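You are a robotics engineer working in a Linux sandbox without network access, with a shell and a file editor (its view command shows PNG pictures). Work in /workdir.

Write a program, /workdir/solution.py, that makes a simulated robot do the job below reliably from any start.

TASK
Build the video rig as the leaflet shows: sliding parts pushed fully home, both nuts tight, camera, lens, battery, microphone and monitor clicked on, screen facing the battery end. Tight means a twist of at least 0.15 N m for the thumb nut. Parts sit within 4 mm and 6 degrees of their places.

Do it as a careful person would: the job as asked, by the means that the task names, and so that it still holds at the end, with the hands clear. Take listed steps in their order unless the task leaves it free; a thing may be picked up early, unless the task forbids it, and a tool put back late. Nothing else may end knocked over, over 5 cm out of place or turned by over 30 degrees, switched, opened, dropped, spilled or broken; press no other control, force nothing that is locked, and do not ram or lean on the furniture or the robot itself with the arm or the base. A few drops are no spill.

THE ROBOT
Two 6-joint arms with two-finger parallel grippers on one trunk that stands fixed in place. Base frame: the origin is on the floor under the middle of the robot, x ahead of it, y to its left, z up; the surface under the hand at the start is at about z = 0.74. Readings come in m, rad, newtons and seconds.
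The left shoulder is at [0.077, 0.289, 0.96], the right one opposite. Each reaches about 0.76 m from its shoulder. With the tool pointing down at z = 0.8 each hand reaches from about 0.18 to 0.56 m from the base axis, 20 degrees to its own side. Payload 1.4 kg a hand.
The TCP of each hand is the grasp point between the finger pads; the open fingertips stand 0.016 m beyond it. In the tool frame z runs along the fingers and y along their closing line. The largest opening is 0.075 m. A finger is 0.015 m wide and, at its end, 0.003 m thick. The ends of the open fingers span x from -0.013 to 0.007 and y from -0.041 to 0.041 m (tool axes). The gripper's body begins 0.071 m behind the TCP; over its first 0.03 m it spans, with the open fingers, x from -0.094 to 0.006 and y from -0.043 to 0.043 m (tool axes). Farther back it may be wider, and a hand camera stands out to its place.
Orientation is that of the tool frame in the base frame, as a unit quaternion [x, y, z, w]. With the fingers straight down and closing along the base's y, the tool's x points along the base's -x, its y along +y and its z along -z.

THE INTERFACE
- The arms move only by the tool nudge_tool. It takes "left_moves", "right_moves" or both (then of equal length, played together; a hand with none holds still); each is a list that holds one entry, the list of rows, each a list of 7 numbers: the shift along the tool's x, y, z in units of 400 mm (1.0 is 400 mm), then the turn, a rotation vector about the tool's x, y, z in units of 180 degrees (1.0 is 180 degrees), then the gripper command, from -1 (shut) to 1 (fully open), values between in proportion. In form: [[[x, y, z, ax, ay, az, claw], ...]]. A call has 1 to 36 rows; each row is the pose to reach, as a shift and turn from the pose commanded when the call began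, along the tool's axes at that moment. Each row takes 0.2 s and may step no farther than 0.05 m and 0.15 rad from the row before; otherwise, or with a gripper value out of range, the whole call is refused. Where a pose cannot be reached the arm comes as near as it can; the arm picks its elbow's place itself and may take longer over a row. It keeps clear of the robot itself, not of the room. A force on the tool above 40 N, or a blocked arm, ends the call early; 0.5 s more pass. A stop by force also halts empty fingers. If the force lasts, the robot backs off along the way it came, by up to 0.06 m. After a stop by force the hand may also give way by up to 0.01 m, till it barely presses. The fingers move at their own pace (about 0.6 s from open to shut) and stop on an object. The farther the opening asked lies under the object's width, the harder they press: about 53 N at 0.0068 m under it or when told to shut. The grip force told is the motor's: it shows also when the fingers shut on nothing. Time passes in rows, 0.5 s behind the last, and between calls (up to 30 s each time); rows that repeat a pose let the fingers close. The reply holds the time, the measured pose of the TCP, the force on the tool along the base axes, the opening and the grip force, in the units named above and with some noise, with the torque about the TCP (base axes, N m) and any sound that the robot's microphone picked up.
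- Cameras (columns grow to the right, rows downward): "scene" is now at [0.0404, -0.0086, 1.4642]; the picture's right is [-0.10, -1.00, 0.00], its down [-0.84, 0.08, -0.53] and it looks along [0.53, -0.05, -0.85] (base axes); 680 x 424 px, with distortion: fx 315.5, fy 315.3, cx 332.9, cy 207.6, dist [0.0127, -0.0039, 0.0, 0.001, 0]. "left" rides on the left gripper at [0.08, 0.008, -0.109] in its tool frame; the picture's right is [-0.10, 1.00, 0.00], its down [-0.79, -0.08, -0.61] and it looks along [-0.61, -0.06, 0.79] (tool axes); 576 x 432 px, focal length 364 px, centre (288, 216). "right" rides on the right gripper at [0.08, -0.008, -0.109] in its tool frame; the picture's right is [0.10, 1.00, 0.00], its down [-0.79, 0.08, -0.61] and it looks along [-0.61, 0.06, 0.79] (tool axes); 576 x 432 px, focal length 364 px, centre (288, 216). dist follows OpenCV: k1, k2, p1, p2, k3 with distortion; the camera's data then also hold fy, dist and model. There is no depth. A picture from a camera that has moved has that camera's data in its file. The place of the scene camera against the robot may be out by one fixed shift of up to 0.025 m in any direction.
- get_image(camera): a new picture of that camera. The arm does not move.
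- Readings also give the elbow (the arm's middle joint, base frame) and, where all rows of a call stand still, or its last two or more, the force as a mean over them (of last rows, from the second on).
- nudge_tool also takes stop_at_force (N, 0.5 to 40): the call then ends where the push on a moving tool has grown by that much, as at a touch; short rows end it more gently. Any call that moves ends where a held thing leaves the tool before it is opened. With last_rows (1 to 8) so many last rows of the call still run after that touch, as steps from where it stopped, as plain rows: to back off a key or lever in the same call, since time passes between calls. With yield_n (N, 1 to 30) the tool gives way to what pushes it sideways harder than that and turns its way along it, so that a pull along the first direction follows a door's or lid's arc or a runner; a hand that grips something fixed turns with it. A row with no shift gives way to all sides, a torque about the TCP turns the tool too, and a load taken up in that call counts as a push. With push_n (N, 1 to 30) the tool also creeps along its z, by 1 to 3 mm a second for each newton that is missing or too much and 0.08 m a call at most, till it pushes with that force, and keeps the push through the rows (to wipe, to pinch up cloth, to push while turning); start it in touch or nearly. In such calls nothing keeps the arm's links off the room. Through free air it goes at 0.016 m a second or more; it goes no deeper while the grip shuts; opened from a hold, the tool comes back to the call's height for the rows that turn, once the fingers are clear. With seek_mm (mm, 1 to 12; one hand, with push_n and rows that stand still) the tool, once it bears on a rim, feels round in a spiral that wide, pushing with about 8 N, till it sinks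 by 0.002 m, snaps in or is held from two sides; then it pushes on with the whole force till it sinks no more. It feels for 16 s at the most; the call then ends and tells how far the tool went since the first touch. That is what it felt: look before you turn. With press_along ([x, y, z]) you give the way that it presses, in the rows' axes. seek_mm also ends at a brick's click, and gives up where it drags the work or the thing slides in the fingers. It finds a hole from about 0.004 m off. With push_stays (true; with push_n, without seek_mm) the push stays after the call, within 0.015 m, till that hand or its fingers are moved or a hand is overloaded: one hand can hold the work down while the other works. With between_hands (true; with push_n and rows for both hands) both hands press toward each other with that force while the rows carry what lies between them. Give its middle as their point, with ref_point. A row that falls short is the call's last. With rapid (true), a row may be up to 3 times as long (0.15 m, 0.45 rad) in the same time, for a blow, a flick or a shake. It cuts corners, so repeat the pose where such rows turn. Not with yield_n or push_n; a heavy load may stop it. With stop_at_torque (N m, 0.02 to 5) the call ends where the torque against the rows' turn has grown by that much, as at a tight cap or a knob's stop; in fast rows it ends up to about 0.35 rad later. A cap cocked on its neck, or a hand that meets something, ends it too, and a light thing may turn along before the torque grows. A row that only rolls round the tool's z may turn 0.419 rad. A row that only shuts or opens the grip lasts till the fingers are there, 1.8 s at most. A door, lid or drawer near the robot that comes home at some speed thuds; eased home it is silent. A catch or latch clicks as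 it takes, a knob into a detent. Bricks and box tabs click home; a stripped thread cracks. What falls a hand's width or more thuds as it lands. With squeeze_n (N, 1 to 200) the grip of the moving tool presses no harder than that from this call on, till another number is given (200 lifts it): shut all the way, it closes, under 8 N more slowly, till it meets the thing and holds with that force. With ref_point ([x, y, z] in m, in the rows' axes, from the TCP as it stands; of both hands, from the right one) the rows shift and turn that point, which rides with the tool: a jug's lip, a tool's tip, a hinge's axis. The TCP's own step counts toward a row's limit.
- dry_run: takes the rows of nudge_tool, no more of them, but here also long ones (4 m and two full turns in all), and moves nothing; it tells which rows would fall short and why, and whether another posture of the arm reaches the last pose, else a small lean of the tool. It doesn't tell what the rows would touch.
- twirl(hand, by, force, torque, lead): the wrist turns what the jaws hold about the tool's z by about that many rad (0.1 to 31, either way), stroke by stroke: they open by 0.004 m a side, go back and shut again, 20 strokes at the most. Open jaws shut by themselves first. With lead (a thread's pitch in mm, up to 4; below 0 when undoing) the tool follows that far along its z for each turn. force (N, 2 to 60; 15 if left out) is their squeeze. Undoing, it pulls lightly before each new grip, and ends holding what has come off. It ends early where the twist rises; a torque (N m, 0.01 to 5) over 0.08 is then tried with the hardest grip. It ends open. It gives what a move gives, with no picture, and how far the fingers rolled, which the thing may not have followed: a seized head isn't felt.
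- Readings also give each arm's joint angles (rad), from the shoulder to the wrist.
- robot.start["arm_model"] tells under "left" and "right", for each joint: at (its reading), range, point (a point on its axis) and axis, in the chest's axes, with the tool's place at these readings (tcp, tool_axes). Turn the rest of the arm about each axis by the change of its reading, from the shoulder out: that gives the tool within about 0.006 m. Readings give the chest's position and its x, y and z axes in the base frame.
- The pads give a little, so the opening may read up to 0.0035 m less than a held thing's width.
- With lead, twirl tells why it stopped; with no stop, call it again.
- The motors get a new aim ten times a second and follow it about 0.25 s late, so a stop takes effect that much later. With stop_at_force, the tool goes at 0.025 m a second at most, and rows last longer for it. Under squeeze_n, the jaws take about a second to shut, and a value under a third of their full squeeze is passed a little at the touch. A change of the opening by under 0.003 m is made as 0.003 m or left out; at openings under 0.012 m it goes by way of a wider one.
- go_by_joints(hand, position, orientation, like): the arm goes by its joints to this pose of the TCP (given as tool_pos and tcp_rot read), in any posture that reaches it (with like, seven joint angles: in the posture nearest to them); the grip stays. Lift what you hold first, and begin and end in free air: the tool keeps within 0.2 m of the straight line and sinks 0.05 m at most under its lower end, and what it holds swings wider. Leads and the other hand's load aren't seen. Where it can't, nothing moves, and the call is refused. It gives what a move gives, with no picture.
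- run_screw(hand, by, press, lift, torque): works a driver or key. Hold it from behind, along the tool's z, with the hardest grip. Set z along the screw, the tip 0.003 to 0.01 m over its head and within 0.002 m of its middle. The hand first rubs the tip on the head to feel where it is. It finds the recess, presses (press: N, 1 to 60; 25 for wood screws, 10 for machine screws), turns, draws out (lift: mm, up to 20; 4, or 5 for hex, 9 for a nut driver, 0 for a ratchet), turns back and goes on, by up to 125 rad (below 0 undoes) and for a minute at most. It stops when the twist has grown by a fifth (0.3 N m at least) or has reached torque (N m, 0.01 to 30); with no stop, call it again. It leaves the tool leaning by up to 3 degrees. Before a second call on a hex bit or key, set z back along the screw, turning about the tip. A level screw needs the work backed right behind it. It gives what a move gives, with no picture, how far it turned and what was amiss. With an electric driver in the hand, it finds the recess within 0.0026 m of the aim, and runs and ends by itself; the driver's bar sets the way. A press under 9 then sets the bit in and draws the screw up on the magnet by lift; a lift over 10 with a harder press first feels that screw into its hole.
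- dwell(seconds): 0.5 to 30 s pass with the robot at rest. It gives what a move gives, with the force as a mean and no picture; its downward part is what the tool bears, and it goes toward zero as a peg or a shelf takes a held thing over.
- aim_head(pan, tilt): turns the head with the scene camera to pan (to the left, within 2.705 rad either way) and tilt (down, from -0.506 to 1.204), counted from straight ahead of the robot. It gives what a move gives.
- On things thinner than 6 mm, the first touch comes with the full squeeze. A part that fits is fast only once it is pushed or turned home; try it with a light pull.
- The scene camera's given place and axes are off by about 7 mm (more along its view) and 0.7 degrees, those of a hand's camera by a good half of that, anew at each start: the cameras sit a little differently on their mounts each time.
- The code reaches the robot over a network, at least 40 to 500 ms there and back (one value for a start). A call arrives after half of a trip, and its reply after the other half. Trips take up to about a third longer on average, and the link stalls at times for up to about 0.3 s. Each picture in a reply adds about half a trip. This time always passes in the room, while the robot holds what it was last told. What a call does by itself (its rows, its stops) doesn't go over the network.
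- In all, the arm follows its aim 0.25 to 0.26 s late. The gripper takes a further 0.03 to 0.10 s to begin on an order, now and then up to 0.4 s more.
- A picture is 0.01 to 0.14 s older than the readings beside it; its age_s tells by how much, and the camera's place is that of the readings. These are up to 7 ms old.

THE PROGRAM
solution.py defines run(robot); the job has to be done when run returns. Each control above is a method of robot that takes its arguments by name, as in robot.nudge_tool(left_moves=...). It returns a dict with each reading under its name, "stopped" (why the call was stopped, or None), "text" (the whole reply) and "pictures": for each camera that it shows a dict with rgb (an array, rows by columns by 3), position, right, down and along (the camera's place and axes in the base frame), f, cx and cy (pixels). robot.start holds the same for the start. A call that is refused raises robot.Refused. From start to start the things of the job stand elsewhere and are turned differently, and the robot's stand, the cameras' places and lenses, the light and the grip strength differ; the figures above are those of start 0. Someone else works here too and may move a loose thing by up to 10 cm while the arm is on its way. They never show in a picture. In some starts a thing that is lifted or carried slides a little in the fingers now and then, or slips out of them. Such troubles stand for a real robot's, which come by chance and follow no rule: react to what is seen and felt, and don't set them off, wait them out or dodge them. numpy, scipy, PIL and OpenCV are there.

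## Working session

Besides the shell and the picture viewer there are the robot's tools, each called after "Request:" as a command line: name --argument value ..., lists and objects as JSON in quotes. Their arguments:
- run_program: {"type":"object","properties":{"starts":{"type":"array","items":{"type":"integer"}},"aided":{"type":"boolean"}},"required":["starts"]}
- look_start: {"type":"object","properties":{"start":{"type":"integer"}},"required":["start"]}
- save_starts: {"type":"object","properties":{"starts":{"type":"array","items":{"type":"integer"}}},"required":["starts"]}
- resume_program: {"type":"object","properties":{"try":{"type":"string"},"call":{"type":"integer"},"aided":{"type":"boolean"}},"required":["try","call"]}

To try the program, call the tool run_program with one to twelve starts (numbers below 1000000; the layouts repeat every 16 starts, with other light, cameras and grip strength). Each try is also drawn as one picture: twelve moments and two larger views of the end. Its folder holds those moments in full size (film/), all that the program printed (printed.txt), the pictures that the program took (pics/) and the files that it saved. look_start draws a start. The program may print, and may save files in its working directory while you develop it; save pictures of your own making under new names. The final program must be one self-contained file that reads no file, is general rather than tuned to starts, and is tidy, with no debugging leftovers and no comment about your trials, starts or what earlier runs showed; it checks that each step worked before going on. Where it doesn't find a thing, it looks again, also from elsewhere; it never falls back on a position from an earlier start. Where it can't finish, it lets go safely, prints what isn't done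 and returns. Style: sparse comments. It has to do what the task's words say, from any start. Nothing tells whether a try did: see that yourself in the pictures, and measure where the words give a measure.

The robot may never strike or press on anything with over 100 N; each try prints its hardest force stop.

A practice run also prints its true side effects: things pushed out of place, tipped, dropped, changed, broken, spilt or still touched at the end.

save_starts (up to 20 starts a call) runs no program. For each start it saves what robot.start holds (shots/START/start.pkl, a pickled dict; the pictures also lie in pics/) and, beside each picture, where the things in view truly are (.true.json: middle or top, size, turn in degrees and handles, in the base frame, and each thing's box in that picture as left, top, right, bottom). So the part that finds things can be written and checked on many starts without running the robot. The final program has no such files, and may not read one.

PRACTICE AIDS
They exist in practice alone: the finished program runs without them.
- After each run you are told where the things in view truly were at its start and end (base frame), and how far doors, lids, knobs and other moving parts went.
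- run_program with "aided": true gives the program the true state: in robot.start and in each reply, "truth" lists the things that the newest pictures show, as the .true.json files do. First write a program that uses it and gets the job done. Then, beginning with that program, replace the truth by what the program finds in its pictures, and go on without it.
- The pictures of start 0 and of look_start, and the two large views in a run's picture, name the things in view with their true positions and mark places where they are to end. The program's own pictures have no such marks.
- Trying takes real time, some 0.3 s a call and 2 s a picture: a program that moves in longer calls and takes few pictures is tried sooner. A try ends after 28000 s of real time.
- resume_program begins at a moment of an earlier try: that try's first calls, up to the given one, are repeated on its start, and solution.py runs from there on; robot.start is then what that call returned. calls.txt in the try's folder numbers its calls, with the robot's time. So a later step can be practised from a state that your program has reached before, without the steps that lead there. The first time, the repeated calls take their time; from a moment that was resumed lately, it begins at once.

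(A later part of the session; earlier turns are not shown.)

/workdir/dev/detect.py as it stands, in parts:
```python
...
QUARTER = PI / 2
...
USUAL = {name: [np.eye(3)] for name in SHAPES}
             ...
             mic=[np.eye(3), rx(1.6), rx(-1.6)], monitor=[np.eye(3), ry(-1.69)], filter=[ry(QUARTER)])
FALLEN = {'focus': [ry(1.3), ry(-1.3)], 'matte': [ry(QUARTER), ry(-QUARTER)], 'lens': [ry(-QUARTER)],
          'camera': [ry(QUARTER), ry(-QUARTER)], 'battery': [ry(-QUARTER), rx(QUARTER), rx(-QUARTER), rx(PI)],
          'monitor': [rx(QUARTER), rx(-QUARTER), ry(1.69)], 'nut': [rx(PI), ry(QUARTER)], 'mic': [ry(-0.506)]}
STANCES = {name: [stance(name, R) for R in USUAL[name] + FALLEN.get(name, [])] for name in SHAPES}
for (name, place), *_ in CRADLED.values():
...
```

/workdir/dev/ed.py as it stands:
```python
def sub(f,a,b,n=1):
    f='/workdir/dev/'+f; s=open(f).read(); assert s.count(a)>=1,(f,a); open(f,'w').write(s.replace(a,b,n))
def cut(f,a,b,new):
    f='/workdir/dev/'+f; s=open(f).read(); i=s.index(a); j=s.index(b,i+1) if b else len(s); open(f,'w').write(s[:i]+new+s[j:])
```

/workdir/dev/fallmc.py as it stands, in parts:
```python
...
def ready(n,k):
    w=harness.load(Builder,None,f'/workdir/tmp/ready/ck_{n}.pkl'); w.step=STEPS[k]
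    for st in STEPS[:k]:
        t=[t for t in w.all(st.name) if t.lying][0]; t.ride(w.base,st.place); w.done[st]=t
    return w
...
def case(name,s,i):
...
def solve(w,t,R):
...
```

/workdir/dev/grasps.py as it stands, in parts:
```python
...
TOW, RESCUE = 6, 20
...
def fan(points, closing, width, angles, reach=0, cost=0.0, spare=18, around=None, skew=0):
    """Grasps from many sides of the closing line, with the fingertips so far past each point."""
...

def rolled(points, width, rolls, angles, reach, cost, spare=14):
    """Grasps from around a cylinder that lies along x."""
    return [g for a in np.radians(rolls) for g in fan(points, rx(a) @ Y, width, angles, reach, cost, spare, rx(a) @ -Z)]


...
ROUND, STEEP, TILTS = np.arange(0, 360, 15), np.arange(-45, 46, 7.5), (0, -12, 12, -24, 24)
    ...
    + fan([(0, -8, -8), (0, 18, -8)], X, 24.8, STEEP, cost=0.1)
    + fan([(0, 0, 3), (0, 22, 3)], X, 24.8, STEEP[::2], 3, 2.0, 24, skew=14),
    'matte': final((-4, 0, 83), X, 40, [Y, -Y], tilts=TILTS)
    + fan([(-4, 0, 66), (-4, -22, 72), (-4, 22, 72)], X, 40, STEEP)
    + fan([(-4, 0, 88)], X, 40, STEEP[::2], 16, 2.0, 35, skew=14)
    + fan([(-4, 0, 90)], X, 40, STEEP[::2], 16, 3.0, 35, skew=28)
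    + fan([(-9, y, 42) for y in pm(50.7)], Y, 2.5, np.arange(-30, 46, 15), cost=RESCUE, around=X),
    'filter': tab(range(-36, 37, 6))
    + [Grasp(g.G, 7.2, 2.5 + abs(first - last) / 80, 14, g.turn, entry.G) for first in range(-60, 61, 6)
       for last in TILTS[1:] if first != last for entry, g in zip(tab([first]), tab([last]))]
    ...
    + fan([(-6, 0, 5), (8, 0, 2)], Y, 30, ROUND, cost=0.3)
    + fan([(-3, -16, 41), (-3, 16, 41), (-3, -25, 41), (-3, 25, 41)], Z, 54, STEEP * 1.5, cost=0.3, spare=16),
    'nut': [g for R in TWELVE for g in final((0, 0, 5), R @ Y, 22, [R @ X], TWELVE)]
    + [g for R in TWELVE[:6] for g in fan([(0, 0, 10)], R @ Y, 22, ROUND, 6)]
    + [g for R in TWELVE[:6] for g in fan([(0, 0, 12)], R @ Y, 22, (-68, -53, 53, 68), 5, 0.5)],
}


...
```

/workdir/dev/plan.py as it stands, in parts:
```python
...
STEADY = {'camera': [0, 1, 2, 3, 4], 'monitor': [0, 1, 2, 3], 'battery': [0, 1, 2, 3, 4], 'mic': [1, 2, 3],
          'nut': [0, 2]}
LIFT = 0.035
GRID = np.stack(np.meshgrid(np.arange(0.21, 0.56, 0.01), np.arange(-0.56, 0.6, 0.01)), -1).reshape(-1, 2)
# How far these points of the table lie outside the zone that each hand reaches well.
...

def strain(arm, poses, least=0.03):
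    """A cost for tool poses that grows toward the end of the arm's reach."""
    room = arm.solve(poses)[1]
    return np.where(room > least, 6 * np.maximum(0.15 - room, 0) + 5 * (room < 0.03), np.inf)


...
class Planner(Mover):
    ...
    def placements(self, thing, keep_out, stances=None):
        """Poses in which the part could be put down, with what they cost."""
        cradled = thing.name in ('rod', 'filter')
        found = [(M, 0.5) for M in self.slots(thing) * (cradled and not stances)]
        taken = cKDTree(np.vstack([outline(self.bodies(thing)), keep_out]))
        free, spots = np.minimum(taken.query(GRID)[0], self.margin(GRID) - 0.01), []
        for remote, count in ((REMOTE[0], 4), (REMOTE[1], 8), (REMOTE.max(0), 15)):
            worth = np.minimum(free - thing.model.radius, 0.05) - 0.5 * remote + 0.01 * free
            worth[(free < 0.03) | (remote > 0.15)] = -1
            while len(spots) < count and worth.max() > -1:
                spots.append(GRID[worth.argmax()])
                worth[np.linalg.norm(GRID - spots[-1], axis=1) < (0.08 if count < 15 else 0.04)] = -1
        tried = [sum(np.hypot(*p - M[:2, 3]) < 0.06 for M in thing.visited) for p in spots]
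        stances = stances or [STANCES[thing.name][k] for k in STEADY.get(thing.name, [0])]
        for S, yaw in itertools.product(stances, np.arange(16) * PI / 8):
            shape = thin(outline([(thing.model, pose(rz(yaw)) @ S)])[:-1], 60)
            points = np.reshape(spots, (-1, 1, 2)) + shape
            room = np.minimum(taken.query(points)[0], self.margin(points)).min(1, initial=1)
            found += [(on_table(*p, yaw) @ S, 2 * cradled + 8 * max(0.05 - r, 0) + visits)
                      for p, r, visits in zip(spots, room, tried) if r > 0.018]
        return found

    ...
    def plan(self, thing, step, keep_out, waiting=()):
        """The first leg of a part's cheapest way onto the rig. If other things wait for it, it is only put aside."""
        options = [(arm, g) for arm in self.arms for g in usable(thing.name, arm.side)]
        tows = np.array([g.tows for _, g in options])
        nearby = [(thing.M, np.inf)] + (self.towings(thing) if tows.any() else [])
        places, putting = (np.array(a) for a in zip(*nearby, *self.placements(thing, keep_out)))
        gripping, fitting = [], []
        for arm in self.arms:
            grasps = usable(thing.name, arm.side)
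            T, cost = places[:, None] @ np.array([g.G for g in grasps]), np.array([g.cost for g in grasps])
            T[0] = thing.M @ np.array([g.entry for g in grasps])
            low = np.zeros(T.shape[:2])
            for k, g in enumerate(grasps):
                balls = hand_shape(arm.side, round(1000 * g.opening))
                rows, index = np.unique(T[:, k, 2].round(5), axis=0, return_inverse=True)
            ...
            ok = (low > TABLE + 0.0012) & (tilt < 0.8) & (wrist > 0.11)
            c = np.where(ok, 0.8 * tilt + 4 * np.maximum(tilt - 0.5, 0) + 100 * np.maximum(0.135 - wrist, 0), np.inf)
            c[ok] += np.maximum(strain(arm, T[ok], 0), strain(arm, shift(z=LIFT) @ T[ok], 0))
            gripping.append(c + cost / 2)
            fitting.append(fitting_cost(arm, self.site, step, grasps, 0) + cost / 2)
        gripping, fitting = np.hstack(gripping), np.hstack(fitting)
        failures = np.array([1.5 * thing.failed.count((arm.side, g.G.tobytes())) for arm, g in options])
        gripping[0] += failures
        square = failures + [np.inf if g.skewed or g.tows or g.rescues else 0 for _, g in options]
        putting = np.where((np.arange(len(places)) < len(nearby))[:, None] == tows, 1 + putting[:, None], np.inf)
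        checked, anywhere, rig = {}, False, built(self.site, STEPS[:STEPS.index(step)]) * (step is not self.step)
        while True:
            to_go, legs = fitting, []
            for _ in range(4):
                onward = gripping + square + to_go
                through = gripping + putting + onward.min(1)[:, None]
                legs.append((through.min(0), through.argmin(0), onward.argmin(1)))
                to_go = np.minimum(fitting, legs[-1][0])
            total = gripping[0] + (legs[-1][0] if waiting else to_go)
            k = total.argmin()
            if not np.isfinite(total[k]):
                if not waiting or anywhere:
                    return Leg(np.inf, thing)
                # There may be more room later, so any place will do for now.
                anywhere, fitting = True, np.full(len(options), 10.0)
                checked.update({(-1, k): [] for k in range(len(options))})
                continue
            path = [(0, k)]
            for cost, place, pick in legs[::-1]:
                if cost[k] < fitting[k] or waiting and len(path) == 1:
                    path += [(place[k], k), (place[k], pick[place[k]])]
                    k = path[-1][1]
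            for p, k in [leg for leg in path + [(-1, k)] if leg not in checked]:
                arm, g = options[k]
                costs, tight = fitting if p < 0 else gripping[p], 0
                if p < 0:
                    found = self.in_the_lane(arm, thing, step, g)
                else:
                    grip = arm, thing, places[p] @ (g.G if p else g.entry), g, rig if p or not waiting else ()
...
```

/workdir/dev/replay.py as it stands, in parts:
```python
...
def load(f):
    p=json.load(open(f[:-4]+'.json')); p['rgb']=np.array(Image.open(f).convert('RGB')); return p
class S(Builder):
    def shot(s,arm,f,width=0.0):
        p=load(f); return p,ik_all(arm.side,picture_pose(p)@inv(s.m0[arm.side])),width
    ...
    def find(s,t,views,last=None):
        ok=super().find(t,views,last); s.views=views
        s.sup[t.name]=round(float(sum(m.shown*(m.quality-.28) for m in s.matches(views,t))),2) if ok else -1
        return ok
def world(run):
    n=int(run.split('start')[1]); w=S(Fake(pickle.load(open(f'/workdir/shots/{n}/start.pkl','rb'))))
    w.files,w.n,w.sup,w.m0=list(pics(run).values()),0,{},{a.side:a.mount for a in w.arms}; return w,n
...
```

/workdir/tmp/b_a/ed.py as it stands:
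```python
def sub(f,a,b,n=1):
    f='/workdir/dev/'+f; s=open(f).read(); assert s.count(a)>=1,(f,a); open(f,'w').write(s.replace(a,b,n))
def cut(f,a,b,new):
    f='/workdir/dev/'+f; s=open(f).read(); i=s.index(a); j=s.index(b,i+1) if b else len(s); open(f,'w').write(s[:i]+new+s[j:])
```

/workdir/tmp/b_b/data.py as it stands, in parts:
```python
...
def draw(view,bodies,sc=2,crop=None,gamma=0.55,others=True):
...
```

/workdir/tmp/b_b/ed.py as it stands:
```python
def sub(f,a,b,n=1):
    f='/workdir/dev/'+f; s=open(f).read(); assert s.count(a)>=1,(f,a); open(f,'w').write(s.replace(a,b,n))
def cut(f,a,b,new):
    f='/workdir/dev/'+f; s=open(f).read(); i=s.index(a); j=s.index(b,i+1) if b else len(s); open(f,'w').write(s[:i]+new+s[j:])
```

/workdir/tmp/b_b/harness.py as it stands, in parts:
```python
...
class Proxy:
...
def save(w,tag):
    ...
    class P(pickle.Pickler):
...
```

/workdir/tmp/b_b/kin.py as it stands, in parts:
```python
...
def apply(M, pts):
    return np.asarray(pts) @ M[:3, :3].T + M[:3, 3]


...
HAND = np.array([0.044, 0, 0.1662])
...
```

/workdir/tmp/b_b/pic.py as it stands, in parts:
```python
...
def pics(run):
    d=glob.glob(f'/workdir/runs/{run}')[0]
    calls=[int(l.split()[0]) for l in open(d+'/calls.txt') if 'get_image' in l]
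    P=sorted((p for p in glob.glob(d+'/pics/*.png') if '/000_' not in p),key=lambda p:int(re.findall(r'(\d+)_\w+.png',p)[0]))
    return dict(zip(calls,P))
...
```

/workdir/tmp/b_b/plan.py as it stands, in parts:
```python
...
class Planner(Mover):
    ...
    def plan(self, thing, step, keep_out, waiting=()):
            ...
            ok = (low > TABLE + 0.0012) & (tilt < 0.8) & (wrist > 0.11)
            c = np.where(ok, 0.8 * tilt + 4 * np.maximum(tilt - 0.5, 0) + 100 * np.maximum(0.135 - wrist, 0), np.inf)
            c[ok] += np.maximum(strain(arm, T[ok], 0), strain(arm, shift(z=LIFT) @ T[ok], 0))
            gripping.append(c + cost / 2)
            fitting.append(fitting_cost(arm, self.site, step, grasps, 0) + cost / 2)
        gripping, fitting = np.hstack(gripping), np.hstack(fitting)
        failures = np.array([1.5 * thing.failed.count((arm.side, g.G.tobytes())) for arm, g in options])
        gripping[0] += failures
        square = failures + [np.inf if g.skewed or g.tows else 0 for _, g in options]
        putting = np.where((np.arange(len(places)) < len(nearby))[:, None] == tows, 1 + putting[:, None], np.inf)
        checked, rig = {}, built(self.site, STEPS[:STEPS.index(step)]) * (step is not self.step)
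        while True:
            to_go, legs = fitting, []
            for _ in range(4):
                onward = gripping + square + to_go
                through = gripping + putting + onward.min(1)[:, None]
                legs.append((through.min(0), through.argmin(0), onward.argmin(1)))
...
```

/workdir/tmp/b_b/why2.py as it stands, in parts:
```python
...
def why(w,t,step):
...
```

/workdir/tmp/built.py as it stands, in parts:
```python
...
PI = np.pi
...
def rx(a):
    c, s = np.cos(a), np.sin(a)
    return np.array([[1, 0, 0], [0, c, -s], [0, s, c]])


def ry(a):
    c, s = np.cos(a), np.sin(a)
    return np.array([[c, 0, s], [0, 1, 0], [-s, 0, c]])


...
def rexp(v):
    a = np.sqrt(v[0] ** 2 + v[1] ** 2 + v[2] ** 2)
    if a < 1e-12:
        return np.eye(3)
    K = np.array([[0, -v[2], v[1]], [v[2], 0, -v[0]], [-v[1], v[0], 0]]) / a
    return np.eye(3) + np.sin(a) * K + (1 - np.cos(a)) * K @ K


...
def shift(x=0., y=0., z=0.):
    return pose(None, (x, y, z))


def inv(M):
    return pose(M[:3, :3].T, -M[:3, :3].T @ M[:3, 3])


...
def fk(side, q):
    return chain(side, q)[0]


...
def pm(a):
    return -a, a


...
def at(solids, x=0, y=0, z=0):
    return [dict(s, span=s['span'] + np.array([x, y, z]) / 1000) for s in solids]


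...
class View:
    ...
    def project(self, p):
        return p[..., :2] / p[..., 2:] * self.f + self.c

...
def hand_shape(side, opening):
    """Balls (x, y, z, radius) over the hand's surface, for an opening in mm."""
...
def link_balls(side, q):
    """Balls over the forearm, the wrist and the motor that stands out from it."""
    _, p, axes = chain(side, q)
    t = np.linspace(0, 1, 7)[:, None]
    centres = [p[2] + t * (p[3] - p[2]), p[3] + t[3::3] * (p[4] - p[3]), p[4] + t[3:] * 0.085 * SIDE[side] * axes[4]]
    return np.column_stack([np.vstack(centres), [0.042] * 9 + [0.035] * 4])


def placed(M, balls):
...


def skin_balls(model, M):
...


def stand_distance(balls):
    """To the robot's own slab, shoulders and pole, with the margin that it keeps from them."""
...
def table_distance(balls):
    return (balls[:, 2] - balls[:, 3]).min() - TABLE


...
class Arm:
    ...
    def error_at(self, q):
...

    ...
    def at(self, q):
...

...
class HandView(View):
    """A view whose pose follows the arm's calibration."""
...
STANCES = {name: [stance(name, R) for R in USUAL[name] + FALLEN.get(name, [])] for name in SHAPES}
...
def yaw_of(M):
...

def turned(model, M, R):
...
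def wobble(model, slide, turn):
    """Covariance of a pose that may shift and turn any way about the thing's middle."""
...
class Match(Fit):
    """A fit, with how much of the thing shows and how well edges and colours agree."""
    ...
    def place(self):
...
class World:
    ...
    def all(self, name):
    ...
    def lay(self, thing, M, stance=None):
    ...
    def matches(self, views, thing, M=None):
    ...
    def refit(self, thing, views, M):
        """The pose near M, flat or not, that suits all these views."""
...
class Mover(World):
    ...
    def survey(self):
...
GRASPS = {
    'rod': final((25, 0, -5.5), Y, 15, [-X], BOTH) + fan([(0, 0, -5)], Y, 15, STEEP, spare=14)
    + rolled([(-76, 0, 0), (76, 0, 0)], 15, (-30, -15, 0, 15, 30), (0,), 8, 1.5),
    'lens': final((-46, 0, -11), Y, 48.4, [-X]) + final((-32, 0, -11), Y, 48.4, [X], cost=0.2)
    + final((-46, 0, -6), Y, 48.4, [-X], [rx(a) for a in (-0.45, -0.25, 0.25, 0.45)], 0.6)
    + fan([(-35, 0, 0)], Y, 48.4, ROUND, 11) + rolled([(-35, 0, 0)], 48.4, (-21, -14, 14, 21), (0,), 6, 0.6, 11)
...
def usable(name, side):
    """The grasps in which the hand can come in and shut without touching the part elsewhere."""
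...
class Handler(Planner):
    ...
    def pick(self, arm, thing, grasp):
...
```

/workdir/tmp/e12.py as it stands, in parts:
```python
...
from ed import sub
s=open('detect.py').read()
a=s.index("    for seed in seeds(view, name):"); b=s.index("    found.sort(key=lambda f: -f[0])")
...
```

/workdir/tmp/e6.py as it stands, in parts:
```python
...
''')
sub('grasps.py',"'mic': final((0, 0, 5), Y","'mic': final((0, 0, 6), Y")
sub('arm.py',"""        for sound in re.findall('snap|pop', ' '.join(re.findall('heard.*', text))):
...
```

```bash
cd /workdir/dev; export OMP_NUM_THREADS=1 OPENBLAS_NUM_THREADS=1; cat > why3.py <<'E'
# why3.py name stance i..
from fallmc import *
from why2 import why
def table(name):
    """for each grasp: the stances in which it clears the table"""
    c=collections.Counter()
    for g in usable(name,'left'):
        b=hand_shape('left',round(1000*g.opening)); ok=[]
        for k,S in enumerate(STANCES[name]):
            T=S@g.G; low=(apply(T,b[:,:3])[:,2]-1.4*b[:,3]).min(); wrist=T[2,3]-T[2,:3]@HAND
            if low>0.0012 and T[2,2]<-0.2 and wrist>0.11: ok.append(f'{k}:{np.degrees(np.arccos(min(-T[2,2],1))):.0f}')
        if len(ok)>1: c[f'w{g.width*1000:.0f} '+' '.join(ok)]+=1
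    print(name,len(GRASPS[name]),len(usable(name,'left')),dict(c))
if __name__=='__main__':
  for arg in sys.argv[1:]:
    name,*r=arg.split(':')
    if not r: table(name); continue
    for i in map(int,r[1].split(',')):
        w,t,R,run=case(name,int(r[0]),i); print(run,solve(w,t,R),end=''); why(w,t,w.step)
E
python why3.py nut lens monitor nut:2:0,1 nut:1:2 lens:1:2,4,6 monitor:0:4 filter:0:1,7 battery:5:7 | cut -c1-420; grep -n "HAND" kin.py | head -3
```

```text
nut 480 480 {}
lens 104 93 {'w48 0:0 2:0': 6, 'w48 0:26 2:26': 2, 'w48 0:14 2:14': 6, 'w48 0:15 2:15': 4, 'w48 0:30 2:30': 4, 'w48 1:45 2:45': 1, 'w48 0:45 1:45 2:45': 1, 'w48 0:45 2:45': 1, 'w48 0:21 2:21': 4, 'w22 0:45 2:45': 2, 'w22 0:30 2:30': 2, 'w22 0:15 2:15': 2, 'w22 0:0 2:0': 1, 'w22 0:57 2:57': 2, 'w22 0:51 2:51': 2, 'w48 0:12 2:12': 4, 'w48 0:24 2:24': 4, 'w46 0:0 2:0': 2, 'w46 0:12 2:12': 4, 'w46 0:24 2:24': 4}
monitor 258 126 {'w16 0:30 3:60': 1, 'w16 0:45 3:45': 2, 'w16 0:60 3:30': 1, 'w16 0:60 2:30': 1, 'w16 0:45 2:45': 2, 'w16 0:30 2:60': 1, 'w54 1:45 3:45': 1, 'w54 1:34 3:56': 2, 'w54 1:23 3:68': 1, 'w54 1:23 2:68': 1, 'w54 1:34 2:56': 2, 'w54 1:45 2:45': 1}
3 FAIL  nut [468.  236.5 750.4] 97 [-1.  0.  0.] 0 {'l reach': 1, 'l None': 1, 'l []': 14, 'l fit []': 72, 'r reach': 16} [-1.0, -0.15] places 480 [(26, 4), (28, 0), (29, -12), (29, -8), (29, -4), (31, -12), (32, 60), (33, -10), (33, -6), (35, -31), (36, -19), (41, 29), (44, -15), (48, 22), (49, 30)]
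11 FAIL  nut [ 235.7 -229.6  750.4] 127 [-1.  0.  0.] 0 {'l reach': 12, 'l None': 4, 'l fit []': 12, 'r reach': 2, 'r []': 3, 'r None': 11, 'r fit []': 72} [-0.35, -0.08] places 460 [(21, -13), (21, -9), (22, 4), (23, -4), (24, 0), (27, 3), (30, 6), (34, 48), (35, -29), (36, 20), (38, -48), (40, 34), (43, -32), (43, 26), (45, -43)]
8 FAIL  nut [ 432.7 -321.4  748. ] 0 [ 0.  0. -1.] 1 {'r fit []': 72} [] places 480 [(26, -3), (26, 11), (27, -9), (28, 16), (29, -17), (29, -13), (32, -21), (37, 49), (42, 9), (45, 13), (47, -41), (47, 29), (48, -33), (48, -24), (48, 21)]
15 FAIL  lens [465.5 577.5 781.4] 57 [1. 0. 0.] 1 {"l ['filter']": 2, 'l reach': 11, 'l []': 1, 'l fit []': 6, 'r reach': 14} [-0.61, -0.61] places 141 [(23, -5), (23, 19), (26, -38), (26, 24), (27, 60), (31, 28), (38, 34), (38, 60), (49, -37), (56, -33)]
8 FAIL  lens [313.3 229.9 781.4] -6 [1. 0. 0.] 1 {'l None': 2, 'l reach': 8, "l ['matte']": 4, 'l fit []': 5, 'r reach': 14, 'r fit None': 6} [-0.82, -0.03] places 181 [(27, -9), (29, -40), (31, -28), (37, 49), (45, 12), (46, 15), (47, -34), (48, 9), (51, 6), (51, 32), (52, -25), (52, 22), (54, 2)]
5 FAIL  lens [534.9 413.1 781.4] -127 [1. 0. 0.] 1 {'l reach': 10, 'l []': 4, 'l fit []': 5, 'r reach': 14, 'r fit None': 6} [-0.28, -0.27] places 147 [(34, -51), (34, 54), (35, -32), (42, -49), (42, -26), (44, 9), (46, 5), (47, 25), (49, 0), (50, 4), (50, 33), (53, 0), (56, 39)]
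15 FAIL  monitor [558.6 -84.6 774. ] 36 [0. 0. 1.] 0 {'l reach': 24, "l ['base', 'rod', 'focus', 'matte', 'filter', 'plate', 'lens', 'mic']": 1, "l ['matte', 'plate', 'lens', 'mic']": 1, 'l fit []': 2, 'r reach': 26, 'r fit []': 6} [-0.07, -0.06] places 840 [(22, 4), (23, -8), (24, -12), (24, -4), (24, 0), (28, -18), (28, 3), (31, -22), (32, 28), (36, -29), (38, 60), (40, 31), (44, -30), (48, -23), (49, 30)]
10 FAIL  filter [346.5 456.5 743.6] 45 [-1.  0.  0.] 0 {"l ['filter rest']": 5, 'l reach': 7, 'l fit []': 272, 'l fit None': 4, 'r reach': 12, 'r fit []': 92} [-0.77, -0.12] places 187 [(29, 16), (31, -30), (31, 44), (31, 52), (44, 1), (44, 47), (45, -3), (48, -26), (48, 0), (49, -4), (49, -3), (53, 19), (54, 32), (55, -31)]
3 FAIL  filter [510.  274.1 743.6] -69 [-1.  0.  0.] 0 {'l []': 6, 'l None': 1, 'l reach': 5, 'l fit []': 232, 'r reach': 12, 'r fit []': 2} [-0.09, -0.03] places 164 [(28, 0), (29, -4), (30, -16), (30, -12), (30, -8), (32, -34), (32, 60), (41, 60), (44, -35), (48, 36), (50, 49), (52, 16)]
14 FAIL  battery [317.1 305.8 770.1] 0 [ 0.  0. -1.] 1 {"l ['focus', 'matte']": 1, "l ['rod', 'focus', 'matte', 'camera', 'lens']": 1, 'l []': 7, "l ['rod', 'matte', 'lens']": 1, "l ['matte']": 2, "l ['filter']": 3, 'l None': 4, "l ['filter', 'filter rest']": 1, 'l reach': 10, "l ['focus', 'matte', 'rod rest']": 1, "l ['rod rest']": 3, "l ['rod', 'matte', 'lens', 'rod rest']": 1, "l ['matte', 'rod rest']": 2, "l ['fi
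87:HAND = np.array([0.044, 0, 0.1662])
107:    return pose(R6, p5 + R6 @ HAND), points, axes
122:    w = M[..., :3, 3] - R @ HAND - root(side)
```

```bash
cd /workdir/dev; export OMP_NUM_THREADS=1 OPENBLAS_NUM_THREADS=1; cat > t4.py <<'E'
# t4.py RUN NAME : replays the survey, then fits the part in the last pictures
from replay import *
import harness,types,os
run,name=sys.argv[1:3]
w,n=world(run); w.survey(); P=pics(run); ks=sorted(P)
v=[HandView(a,*w.shot(a,P[c])) for c in ks[-9:] for a in w.arms if a.side in P[c]]
t=w.all(name)[0]; sp=t.carrier; t.carrier=None; print(w.find(t,v,sp),t.centre*1000,t.M[2,:3]*100,[round(m.quality,2) for m in w.matches(v,t)])
M=w.refit(t,v,t.M); print('refit',apply(M,t.model.centre)*1000,M[2,:3]*100,table_distance(skin_balls(t.model,M))*1000,[round(m.quality,2) for m in w.matches(v,t,M)])
pickle.dump((t.M,[a.errors for a in w.arms]),open(f'/workdir/tmp/fallen{n}.pkl','wb'))
E
python t4.py 055_start123 focus & python t4.py 055_start122 monitor; wait
```

```text
True [372.4 217.7 762.8] [96.4  0.  26.7] [np.float64(0.5), np.float64(0.64), np.float64(0.63), np.float64(0.57), np.float64(0.61), np.float64(0.35), np.float64(0.58), np.float64(0.54), np.float64(0.57)]
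refit [368.9 199.  758.9] [98.3 -5.9 17.5] -2.7340251511592806 [np.float64(0.55), np.float64(0.69), np.float64(0.68), np.float64(0.6), np.float64(0.64), np.float64(0.56), np.float64(0.65), np.float64(0.59), np.float64(0.63)]Traceback (most recent call last):
  File "/workdir/dev/t4.py", line 7, in <module>
    t=w.all(name)[0]; sp=t.carrier; t.carrier=None; print(w.find(t,v,sp),t.centre*1000,t.M[2,:3]*100,[round(m.quality,2) for m in w.matches(v,t)])
                                                                         ^^^^^^^^
  File "/workdir/dev/world.py", line 126, in centre
    return apply(self.M, self.model.centre)
                 ^^^^^^
  File "/workdir/dev/world.py", line 122, in M
    return self.carrier.M @ self.offset
           ^^^^^^^^^^^^^^
AttributeError: 'NoneType' object has no attribute 'M'
```

```bash
cd /workdir/dev; export OMP_NUM_THREADS=1 OPENBLAS_NUM_THREADS=1; python - <<'E'
from ed import *
sub('t4.py',"t=w.all(name)[0]; sp","t=w.all(name)[0]; w.things=[x for x in w.things if x is t or 'rest' in x.name]; sp")
open('t4.py','a').write("""
import data; ims=[]
for view in v[-6:]:
    P=inv(view.pose)@M; m=Match(view,t.model,P,wobble(t.model,0.006,0.06)); print(round(m.quality,2),apply(m.place,t.model.centre)*1000,m.place[2,:3]*100)
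    c=view.project(apply(m.M,t.model.centre)); ims.append(cv2.getRectSubPix(np.ascontiguousarray(data.draw(view,[(t.model,m.M)])),(360,360),tuple(c*data.draw(view,[]).shape[1]/576)))
cv2.imwrite(f'/workdir/tmp/m{n}.png',np.hstack(ims[:4]))
""")
E
python t4.py 055_start123 focus > ../tmp/a.txt & python t4.py 055_start122 monitor; wait; cat ../tmp/a.txt
```

```text
Traceback (most recent call last):
  File "/workdir/dev/t4.py", line 7, in <module>
    t=w.all(name)[0]; w.things=[x for x in w.things if x is t or 'rest' in x.name]; sp=t.carrier; t.carrier=None; print(w.find(t,v,sp),t.centre*1000,t.M[2,:3]*100,[round(m.quality,2) for m in w.matches(v,t)])
                                                                                                                        ~~~~~~^^^^^^^^
  File "/workdir/dev/replay.py", line 19, in find
    ok=super().find(t,views,last); s.views=views
  File "/workdir/dev/build.py", line 27, in find
    if thing is not self.base or not self.done:
                    ^^^^^^^^^
  File "/workdir/dev/world.py", line 164, in base
    return self.all('base')[0]
           ~~~~~~~~~~~~~~~~^^^
IndexError: list index out of range
Traceback (most recent call last):
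  File "/workdir/dev/t4.py", line 7, in <module>
    t=w.all(name)[0]; w.things=[x for x in w.things if x is t or 'rest' in x.name]; sp=t.carrier; t.carrier=None; print(w.find(t,v,sp),t.centre*1000,t.M[2,:3]*100,[round(m.quality,2) for m in w.matches(v,t)])
                                                                                                                        ~~~~~~^^^^^^^^
  File "/workdir/dev/replay.py", line 19, in find
    ok=super().find(t,views,last); s.views=views
  File "/workdir/dev/build.py", line 27, in find
    if thing is not self.base or not self.done:
                    ^^^^^^^^^
  File "/workdir/dev/world.py", line 164, in base
    return self.all('base')[0]
           ~~~~~~~~~~~~~~~~^^^
IndexError: list index out of range
```

View /workdir/tmp/m123.png

```text
The path /workdir/tmp/m123.png does not exist. Please provide a valid path.
```

```bash
cd /workdir/dev; export OMP_NUM_THREADS=1 OPENBLAS_NUM_THREADS=1; sed -i "s/or 'rest' in x.name\]/or 'rest' in x.name or x.name=='base']/" t4.py
python t4.py 055_start123 focus > ../tmp/a.txt & python t4.py 055_start122 monitor; wait; cat ../tmp/a.txt
```

```text
True [ 567.6 -396.   752.5] [-99.3   0.  -11.9] [np.float64(0.68), np.float64(0.75), np.float64(0.71), np.float64(0.68), np.float64(0.69), np.float64(0.68), np.float64(0.7), np.float64(0.64), np.float64(0.74)]
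refit [ 565.8 -397.1  752.5] [-99.1  -0.1 -13.1] 0.04991810330112756 [np.float64(0.68), np.float64(0.75), np.float64(0.71), np.float64(0.68), np.float64(0.69), np.float64(0.68), np.float64(0.7), np.float64(0.63), np.float64(0.74)]
0.68 [ 565.5 -398.7  750.9] [-99.2   0.3 -13. ]
0.68 [ 565.5 -398.3  752.5] [-99.1  -1.1 -13.1]
0.67 [ 565.7 -396.   752. ] [-99.1  -0.8 -13.5]
0.7 [ 565.4 -397.9  752.8] [-99.1   0.1 -13. ]
0.63 [ 565.8 -398.3  752.8] [-99.1  -0.8 -13.1]
0.74 [ 566.9 -393.3  751.4] [-99.2   0.5 -12.8]
True [372.4 217.7 762.8] [96.4  0.  26.7] [np.float64(0.5), np.float64(0.64), np.float64(0.63), np.float64(0.57), np.float64(0.61), np.float64(0.35), np.float64(0.58), np.float64(0.54), np.float64(0.57)]
refit [368.9 199.  758.9] [98.3 -5.9 17.5] -2.7340251511592806 [np.float64(0.55), np.float64(0.69), np.float64(0.68), np.float64(0.6), np.float64(0.64), np.float64(0.56), np.float64(0.65), np.float64(0.59), np.float64(0.63)]
0.6 [370.6 198.5 760. ] [98.5 -5.8 16.3]
0.63 [368.8 200.5 758.7] [98.5 -5.7 16.4]
0.57 [369.  198.7 758.8] [98.4 -5.1 16.8]
0.64 [369.8 197.5 759.6] [98.5 -4.5 16.5]
0.59 [368.9 199.6 757.9] [98.3 -6.  17.1]
0.64 [367.4 198.8 758.5] [98.2 -6.  17.7]
```

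View /workdir/tmp/m123.png

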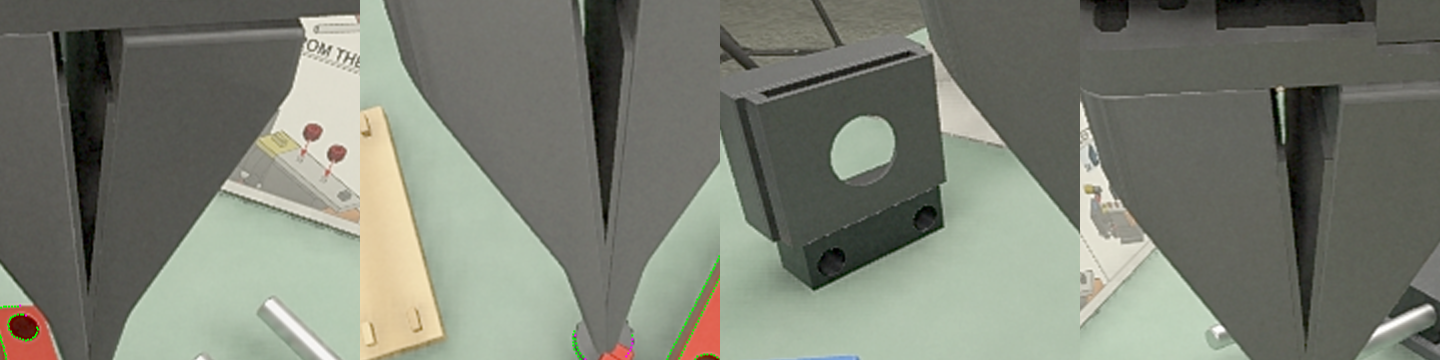

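```bash
cd /workdir/dev; export OMP_NUM_THREADS=1 OPENBLAS_NUM_THREADS=1; python - <<'E'
from ed import *
cut('detect.py',"FALLEN = {","STANCES = {","""FALLEN = {'focus': [rx(-0.06) @ ry(a) for a in pm(1.4)], 'matte': [ry(QUARTER), ry(-QUARTER)], 'lens': [ry(-QUARTER)],
          'camera': [ry(QUARTER), ry(-QUARTER)], 'battery': [ry(-QUARTER), rx(QUARTER), rx(-QUARTER), rx(PI)],
          'monitor': [rx(QUARTER), rx(-QUARTER), ry(1.69)], 'nut': [rx(PI), ry(QUARTER), ry(0.9)], 'mic': [ry(-0.506)]}
""")
sub('grasps.py','''def rolled(points, width, rolls, angles, reach, cost, spare=14):
    """Grasps from around a cylinder that lies along x."""
    return [g for a in np.radians(rolls) for g in fan(points, rx(a) @ Y, width, angles, reach, cost, spare, rx(a) @ -Z)]
''','''def rolled(points, width, rolls, angles, reach, cost, spare=14, axis=X):
    """Grasps from around a level cylinder."""
    return [g for R in (rexp(axis * a) for a in np.radians(rolls))
            for g in fan(points, R @ np.cross(Z, axis), width, angles, reach, cost, spare, R @ -Z)]
''')
sub('grasps.py',"""STEEP[::2], 3, 2.0, 24, skew=14),
""","""STEEP[::2], 3, 2.0, 24, skew=14)
    + fan([(0, -10, 0)], Z, 26.4, ROUND, 6, 1) + rolled([(0, -70, 22.2)], 35, STEEP * 1.5, TILTS[:3], 8, 3, 12, Y),
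""")
sub('grasps.py',"""cost=RESCUE, around=X),
""","""cost=RESCUE, around=X)
    + fan([(1, y, 55) for y in pm(33)], Y, 30, np.arange(-45, 46, 15), cost=RESCUE, spare=12, around=-X),
""")
sub('grasps.py',"""    + fan([(-3, -16, 41), (-3, 16, 41), (-3, -25, 41), (-3, 25, 41)], Z, 54, STEEP * 1.5, cost=0.3, spare=16),
""","""    + [g for s in (1, -1) for y in pm(16) + pm(25) for g in fan([(3 * s, y, 41)], Z, 54, STEEP * 1.5, 0, 0.3, 16, s * X)],
""")
sub('plan.py',"""LIFT = 0.035
""","""# How far aslant a fallen part may be let go, to tip over the rest of the way by itself.
ASLANT = {'nut': 0.35, 'lens': 0.35}
LIFT = 0.035
""")
sub('plan.py',"""        stances = stances or [STANCES[thing.name][k] for k in STEADY.get(thing.name, [0])]
""","""        fallen = [len(USUAL[name]) + k for k, R in enumerate(FALLEN.get(name, [])) if R[2] @ thing.M[2, :3] > 0.95]
        stances = stances or [STANCES[name][k] for k in {*STEADY.get(name, [0]), *fallen}]
""")
sub('plan.py',"""        cradled = thing.name in ('rod', 'filter')
        found = [(M, 0.5)""","""        name, cradled = thing.name, thing.name in ('rod', 'filter')
        found = [(M, 0.5)""")
sub('plan.py',"""        places, putting = (np.array(a) for a in zip(*nearby, *self.placements(thing, keep_out)))
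""","""        flat = self.placements(thing, keep_out)
        tilts = pm(ASLANT[thing.name]) if thing.name in ASLANT and thing.M[2, 2] < 0.5 else ()
        aslant = [(tilted(thing.model, M, tilt), cost + 1) for tilt in tilts for M, cost in flat]
        places, putting = (np.array(a) for a in zip(*nearby, *flat, *aslant))
        settled = np.r_[:len(nearby), np.tile(len(nearby) + np.arange(len(flat)), 1 + len(tilts))]
""")
sub('plan.py',"g.skewed or g.tows or g.rescues else","g.skewed or g.tows else")
sub('plan.py',"""                onward = gripping + square + to_go
""","""                onward = gripping[settled] + square + to_go
""")
sub('plan.py',"(place[k], pick[place[k]])]","(settled[place[k]], pick[place[k]])]")
sub('plan.py',"""def strain(arm""","""def tilted(model, M, angle):
    M = turned(model, M, ry(angle))
    return shift(z=-table_distance(skin_balls(model, M))) @ M


def strain(arm""")
E
timeout 550 python fallmc.py 8 monitor:4,1 lens:1 matte:1,2 > ../tmp/mc1.txt 2>&1 & timeout 550 python fallmc.py 8 focus nut:1,2,3 battery:5 > ../tmp/mc2.txt 2>&1; wait; cat ../tmp/mc[12].txt
```

```text
monitor 4 [-1.   0.  -0.1] 8s rrr rrr rrr rrr rrrr rrr rll rrr
monitor 1 [ 1.   0.  -0.1] 7s rrr rrr rrr rrrr rrrr rll rrr rrr
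lens 1 [1. 0. 0.] 7s ll ll lll lll l[mat]lll ll lll ll
matte 1 [-1.  0.  0.] 3s lRl lRl lRl lRlRl lRl lRlRl rRl lRl
matte 2 [1. 0. 0.] 4s lRlRl lRl lRl lRlRl lRlRl lRlRl lRl lRlRl
focus 0 [0. 0. 1.] 1s l l l l ll ll l ll
focus 1 [ 1.  -0.1  0.2] 3s rr lll l[len]ll lll lll ll lll lll
focus 2 [-1.  -0.1  0.2] 2s ll lll FAIL#2(0.56,0.06 d16) rrr ll ll lll ll
nut 1 [ 0.  0. -1.] 14s FAIL#0(0.44,-0.13 d15) FAIL#1(0.26,-0.17 d24) FAIL#2(0.43,-0.32 d126) FAIL#3(0.44,-0.25 d42) FAIL#4(0.63,0.02 d200) FAIL#5(0.19,-0.27 d146) FAIL#6(0.25,-0.08 d55) FAIL#7(0.56,-0.04 d157)
nut 2 [-1.  0.  0.] 21s ll rrr rrr rrr rr rrr rrr rr
nut 3 [-0.8  0.   0.6] 12s rr lll rr lll lr llr FAIL#6(0.57,-0.05 d68) lll
battery 5 [ 0.  0. -1.] 17s rrr rlr rrr rlr llrl rll rlr llrl
```

```bash
cd /workdir/dev; export OMP_NUM_THREADS=1 OPENBLAS_NUM_THREADS=1; python - <<'E'
from ed import *
sub('grasps.py',"""(-68, -53, 53, 68), 5, 0.5)],
""","""(-68, -53, 53, 68), 5, 0.5)]
    + fan([(0, 0, 8.5)], Y, 22, STEEP, 5, 0.5, around=Z),
""")
E
cat > t5.py <<'E'
from fallmc import *
from why2 import why,draw
import pickle,cv2
R=np.random.default_rng(0)
w=ready(10,12); t=w.all('monitor')[0]; M,E=pickle.load(open('../tmp/fallen122.pkl','rb')); w.lay(t,M)
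for a,e in zip(w.arms,E): a.errors=e
print(solve(w,t,R)); why(w,t,w.step)
w=ready(11,2); t=w.all('focus')[0]; M,E=pickle.load(open('../tmp/fallen123.pkl','rb')); w.lay(t,shift(y=-0.02)@M)
print(solve(w,t,R))
w=ready(14,4); t=w.all('lens')[0]; print(t.centre,len(t.visited)); why(w,t,w.step); ims=[draw(w,'a')]
b=w.all('battery')[0]; print(b.centre)
cv2.imwrite('../tmp/m.png',np.hstack(ims))
E
timeout 550 python fallmc.py 6 nut:1 & python t5.py | cut -c1-900; wait; grep -h -A3 "^[0-9]* lens\|site" ../runs/04?_start94/log.txt ../runs/04?_start110/log.txt | grep "^[0-9]* [a-z]" | cut -c1-150
```

```text
rrr
  monitor [ 378.4 -418.9  774. ] 0 [0. 0. 1.] 2 {'l reach': 26, 'r []': 20, 'r reach': 4, 'r None': 1, "r ['battery']": 1, 'r fit []': 3} [-0.12, -0.05] places 938 [(29, 16), (31, 44), (31, 52), (38, -42), (38, -34), (40, 3), (44, 1), (45, -38), (48, 0), (49, -31), (50, -4), (51, 4), (52, 0), (53, 21), (53, 29)]
lll
[0.5 0.5 0.8] 1
  lens [470.  510.  764.2] 68 [0. 0. 1.] 1 {'l []': 15, 'l reach': 36, 'l None': 1, "l ['filter', 'filter rest']": 1, "l ['filter']": 4, 'l fit []': 6, 'r reach': 57} [-0.18, -0.05] places 176 [(22, -13), (23, -9), (23, 14), (25, 44), (28, -47), (28, -12), (32, -14), (36, -44), (44, -42), (46, -34), (47, 51), (54, 46), (55, 32)]
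[0.3 0.5 0.8]
nut 1 [ 0.  0. -1.] 30s rrrr rrrr rlr rrr rrr rrrr
38 site 5.1 49.3 [387.  84. -89.] [ 340.   -0. -110.] ['focus', 'battery']
38 focus left 1.0 [529.5 503.4 753. ] 0
56 site 3.9 48.1 [388.  84. -89.] [ 340.   -0. -110.] ['battery']
56 battery left 2.9 [331.2 468.8 756. ] 0
75 site 2.7 48.1 [388.  84. -89.] [ 340.   -0. -110.] []
95 site 2.1 26.1 [367.  45. -99.] [ 340.   -0. -110.] []
111 site 1.7 1.9 [ 352.   22. -105.] [ 340.   -0. -110.] []
127 site 0.5 0.5 [ 340.    3. -109.] [ 340.    3. -109.] []
127 rod left 0.0 False 0
364 lens left 7.1 [457.1 475.9 764.2] 15
372 lens left 7.2 [445.  536.6 764.2] 30
385 lens left 8.7 [445.  536.6 764.2] 30
407 lens left 0.0 False 0
38 site 4.9 51.2 [388.  84. -89.] [ 340.   -0. -110.] ['focus', 'battery']
38 battery left 2.9 [521.5 452.3 756. ] 0
60 site 3.7 51.2 [388.  84. -89.] [ 340.   -0. -110.] ['focus']
60 focus left 1.0 [324.5 503.4 753. ] 0
77 site 2.5 50.0 [388.  84. -89.] [ 340.   -0. -110.] []
77 lens left 7.6 [387.9 559.1 764.2] 45
87 site 2.5 50.0 [388.  84. -89.] [ 340.   -0. -110.] []
87 lens left 7.2 [572.1 379.1 764.2] 30
108 site 2.5 50.0 [388.  84. -89.] [ 340.   -0. -110.] []
128 site 2.0 28.0 [364.  45. -99.] [ 340.   -0. -110.] []
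148 site 0.5 0.5 [ 341.    1. -108.] [ 341.    1. -108.] []
148 rod left 0.0 False 0
378 lens left 0.0 False 0
```

View /workdir/runs/055_start126/film.png

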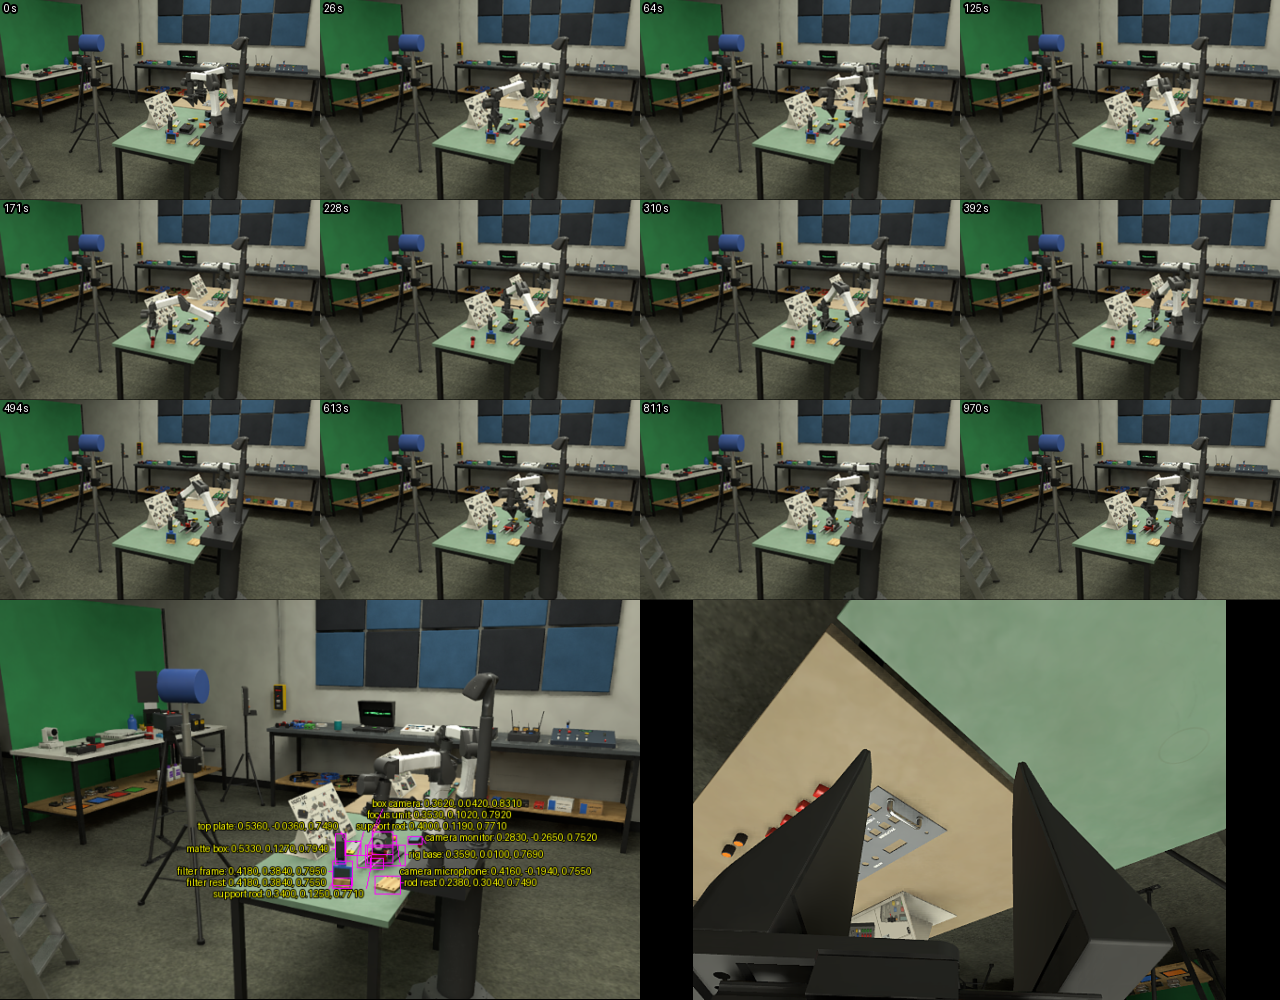

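```bash
cd /workdir/dev; export OMP_NUM_THREADS=1 OPENBLAS_NUM_THREADS=1; cat > t6.py <<'E'
from replay import *
import harness,types,os,data,explore
np.set_printoptions(precision=1,suppress=True,linewidth=170)
run='055_start126'
w,n=world(run); w.survey(); P=pics(run); ks=sorted(P)
for c in ks[16:]:
    a=w.arms['right' in P[c]]; q=w.shot(a,P[c])[1]; T=a.at(q+a.error_at(q))
    b=np.vstack([placed(fk(a.side,q),hand_shape(a.side,66)),link_balls(a.side,q)]); d=[stand_distance(x[None]) for x in b]; k=np.argmin(d)
    if d[k]<0.03: print(c,a.side,T[:3,3]*1000,T[:3,2]*10,T[:3,0]*10,round(d[k]*1000),k,len(b),b[k]*1000,apply(inv(fk(a.side,q)),b[k,:3])*1000)
for t in w.things: print(t.name,t.centre*1000,round(np.degrees(yaw_of(t.M))),end='; ')
print([a.errors*1000 for a in w.arms])
os.chdir('../tmp/ready'); w.robot=types.SimpleNamespace(n=0); w.views=None; harness.save(w,'s126')
E
python t6.py; sed -n 425,470p ../runs/055_start126/calls.txt | tr '\n' ';'
```

```text
113 left [258.  275.  805.1] [  0.  -0. -10.] [1.1 9.9 0. ] 29 275 398 [193.8 186.2 860.7   0. ] [-94. -55. -57.]
153 left [215.1 327.8 804.6] [ -0.  -0. -10.] [-1.1 -9.9  0. ] -1 269 398 [163.6 329.3 850.6   0. ] [  8.  53. -48.]
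159 left [214.8 332.3 806.8] [  0.  -0. -10.] [-1.1 -9.9  0. ] -2 269 398 [162.9 333.7 852.4   0. ] [  8.  53. -48.]
356 left [210.4   4.3 821.3] [-2.6 -0.1 -9.7] [-0.3 10.   0. ] 2 7 398 [166.5  -2.4 814.2   0. ] [  0. -36.  16.]
358 left [204.7   0.9 823.2] [-2.7  0.1 -9.6] [-0.1 10.   0.2] -4 7 398 [160.6  -5.1 816.1   0. ] [ -0. -36.  16.]
367 right [221.1  44.3 888.3] [-2.4 -0.1 -9.7] [  0.3 -10.    0.1] 21 385 398 [ 153.  -120.9 1151.4   42. ] [ 174.2  127.2 -233.8]
373 right [213.   44.3 824.6] [-3.6 -0.1 -9.3] [  0.3 -10.    0. ] 10 5 398 [174.7  42.9 821.7   0. ] [ 0. 36. 16.]
380 right [211.   44.6 820.7] [-3.6 -0.2 -9.3] [  0.3 -10.    0.1] 8 5 398 [172.7  43.1 818.    0. ] [ 0. 36. 16.]
382 right [211.9  43.5 825.7] [-3.7 -0.3 -9.3] [  0.3 -10.    0.2] 9 5 398 [173.7  42.1 823.4   0. ] [-0. 36. 16.]
389 right [221.1  44.7 883.5] [-2.5 -0.2 -9.7] [  0.3 -10.    0.2] 23 385 398 [ 155.  -117.3 1147.5   42. ] [ 173.9  127.7 -231.9]
391 right [221.7  45.6 892.4] [-2.5 -0.2 -9.7] [  0.3 -10.    0.2] 23 385 398 [ 154.8 -117.7 1147.9   42. ] [ 175.   124.8 -224. ]
397 right [220.2  44.8 884.3] [-2.5 -0.3 -9.7] [  0.3 -10.    0.2] 22 385 398 [ 154.3 -117.3 1147.8   42. ] [ 174.4  126.8 -231.5]
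399 right [222.4  45.4 891.9] [-2.5 -0.2 -9.7] [  0.3 -10.    0.2] 23 385 398 [ 155.2 -117.7 1147.7   42. ] [ 174.5  125.6 -224.1]
405 right [212.3  48.4 827.5] [-3.6 -0.1 -9.3] [  0.3 -10.   -0. ] 9 5 398 [174.   46.8 824.5   0. ] [ 0. 36. 16.]
412 right [222.   45.7 886.6] [-2.5 -0.2 -9.7] [  0.3 -10.    0.2] 23 385 398 [ 154.9 -117.1 1147.3   42. ] [ 174.3  126.7 -229.3]
414 right [221.1  51.  894.1] [-2.4 -0.3 -9.7] [  0.3 -10.    0.2] 23 385 398 [ 154.8 -113.2 1143.9   42. ] [ 175.6  122.8 -218.4]
420 right [211.2  46.3 826.3] [-3.6 -0.2 -9.3] [  0.3 -10.    0.1] 8 5 398 [173.   44.8 823.5   0. ] [ 0. 36. 16.]
427 right [220.8  45.9 884.3] [-2.5 -0.3 -9.7] [  0.3 -10.    0.2] 23 385 398 [ 155.  -115.6 1145.9   42. ] [ 174.6  126.2 -228.9]
429 right [220.2  50.1 894.1] [-2.5 -0.3 -9.7] [  0.3 -10.    0.2] 23 385 398 [ 154.9 -112.9 1143.6   42. ] [ 175.5  122.7 -217. ]
435 right [213.3  49.2 829.1] [-3.5 -0.1 -9.3] [  0.3 -10.   -0. ] 10 5 398 [175.   47.6 826.1   0. ] [-0. 36. 16.]
base [387.5  84.9 769. ] -89; rod rest [237.1 301.3 748.3] 84; filter rest [417.3 382.2 754.9] -77; plate [531.6 -37.9 748.8] -82; focus [465.  248.9 774.8] 106; battery [284.7 -67.5 756. ] -161; mic [ 416.2 -197.1  754.7] 39; camera [ 311.  -423.3  769. ] 48; lens rest [188.4  49.3 746.5] -88; matte [535.1 125.  794.5] -159; monitor [ 285.3 -268.4  752.5] -178; nut [ 244.2 -188.3  748. ] 7; nut [ 202.6 -280.2  748. ] -55; rod [212.3 304.1 759.1] 84; rod [262.  298.5 759.1] 84; filter [417.3 382.2 794.9] -77; lens [188.6  45.4 770. ] -88; [array([ -1. ,  -7.3,   1.8,  30.3,   6.4, -42.5,   1. ,   0. ,   0. ,   6. ,  -3.9,   0.2]), array([ -1.9,  -2.4,   5.3, -31.2,  -8.8, -49.5,   0.7,   0.2,  -0. ,  -4.7,  -2.6,   6.6])]
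425 938.8 s go_by_joints;426 941.9 s nudge_tool;427 942.0 s get_image;428 944.6 s nudge_tool;429 944.8 s get_image;430 945.8 s nudge_tool;431 947.8 s nudge_tool;432 950.7 s nudge_tool;433 953.3 s go_by_joints;434 956.6 s nudge_tool;435 956.8 s get_image;436 957.9 s nudge_tool;437 959.1 s nudge_tool;438 960.0 s nudge_tool;439 961.6 s nudge_tool;440 962.5 s go_by_joints;441 969.8 s nudge_tool;
```

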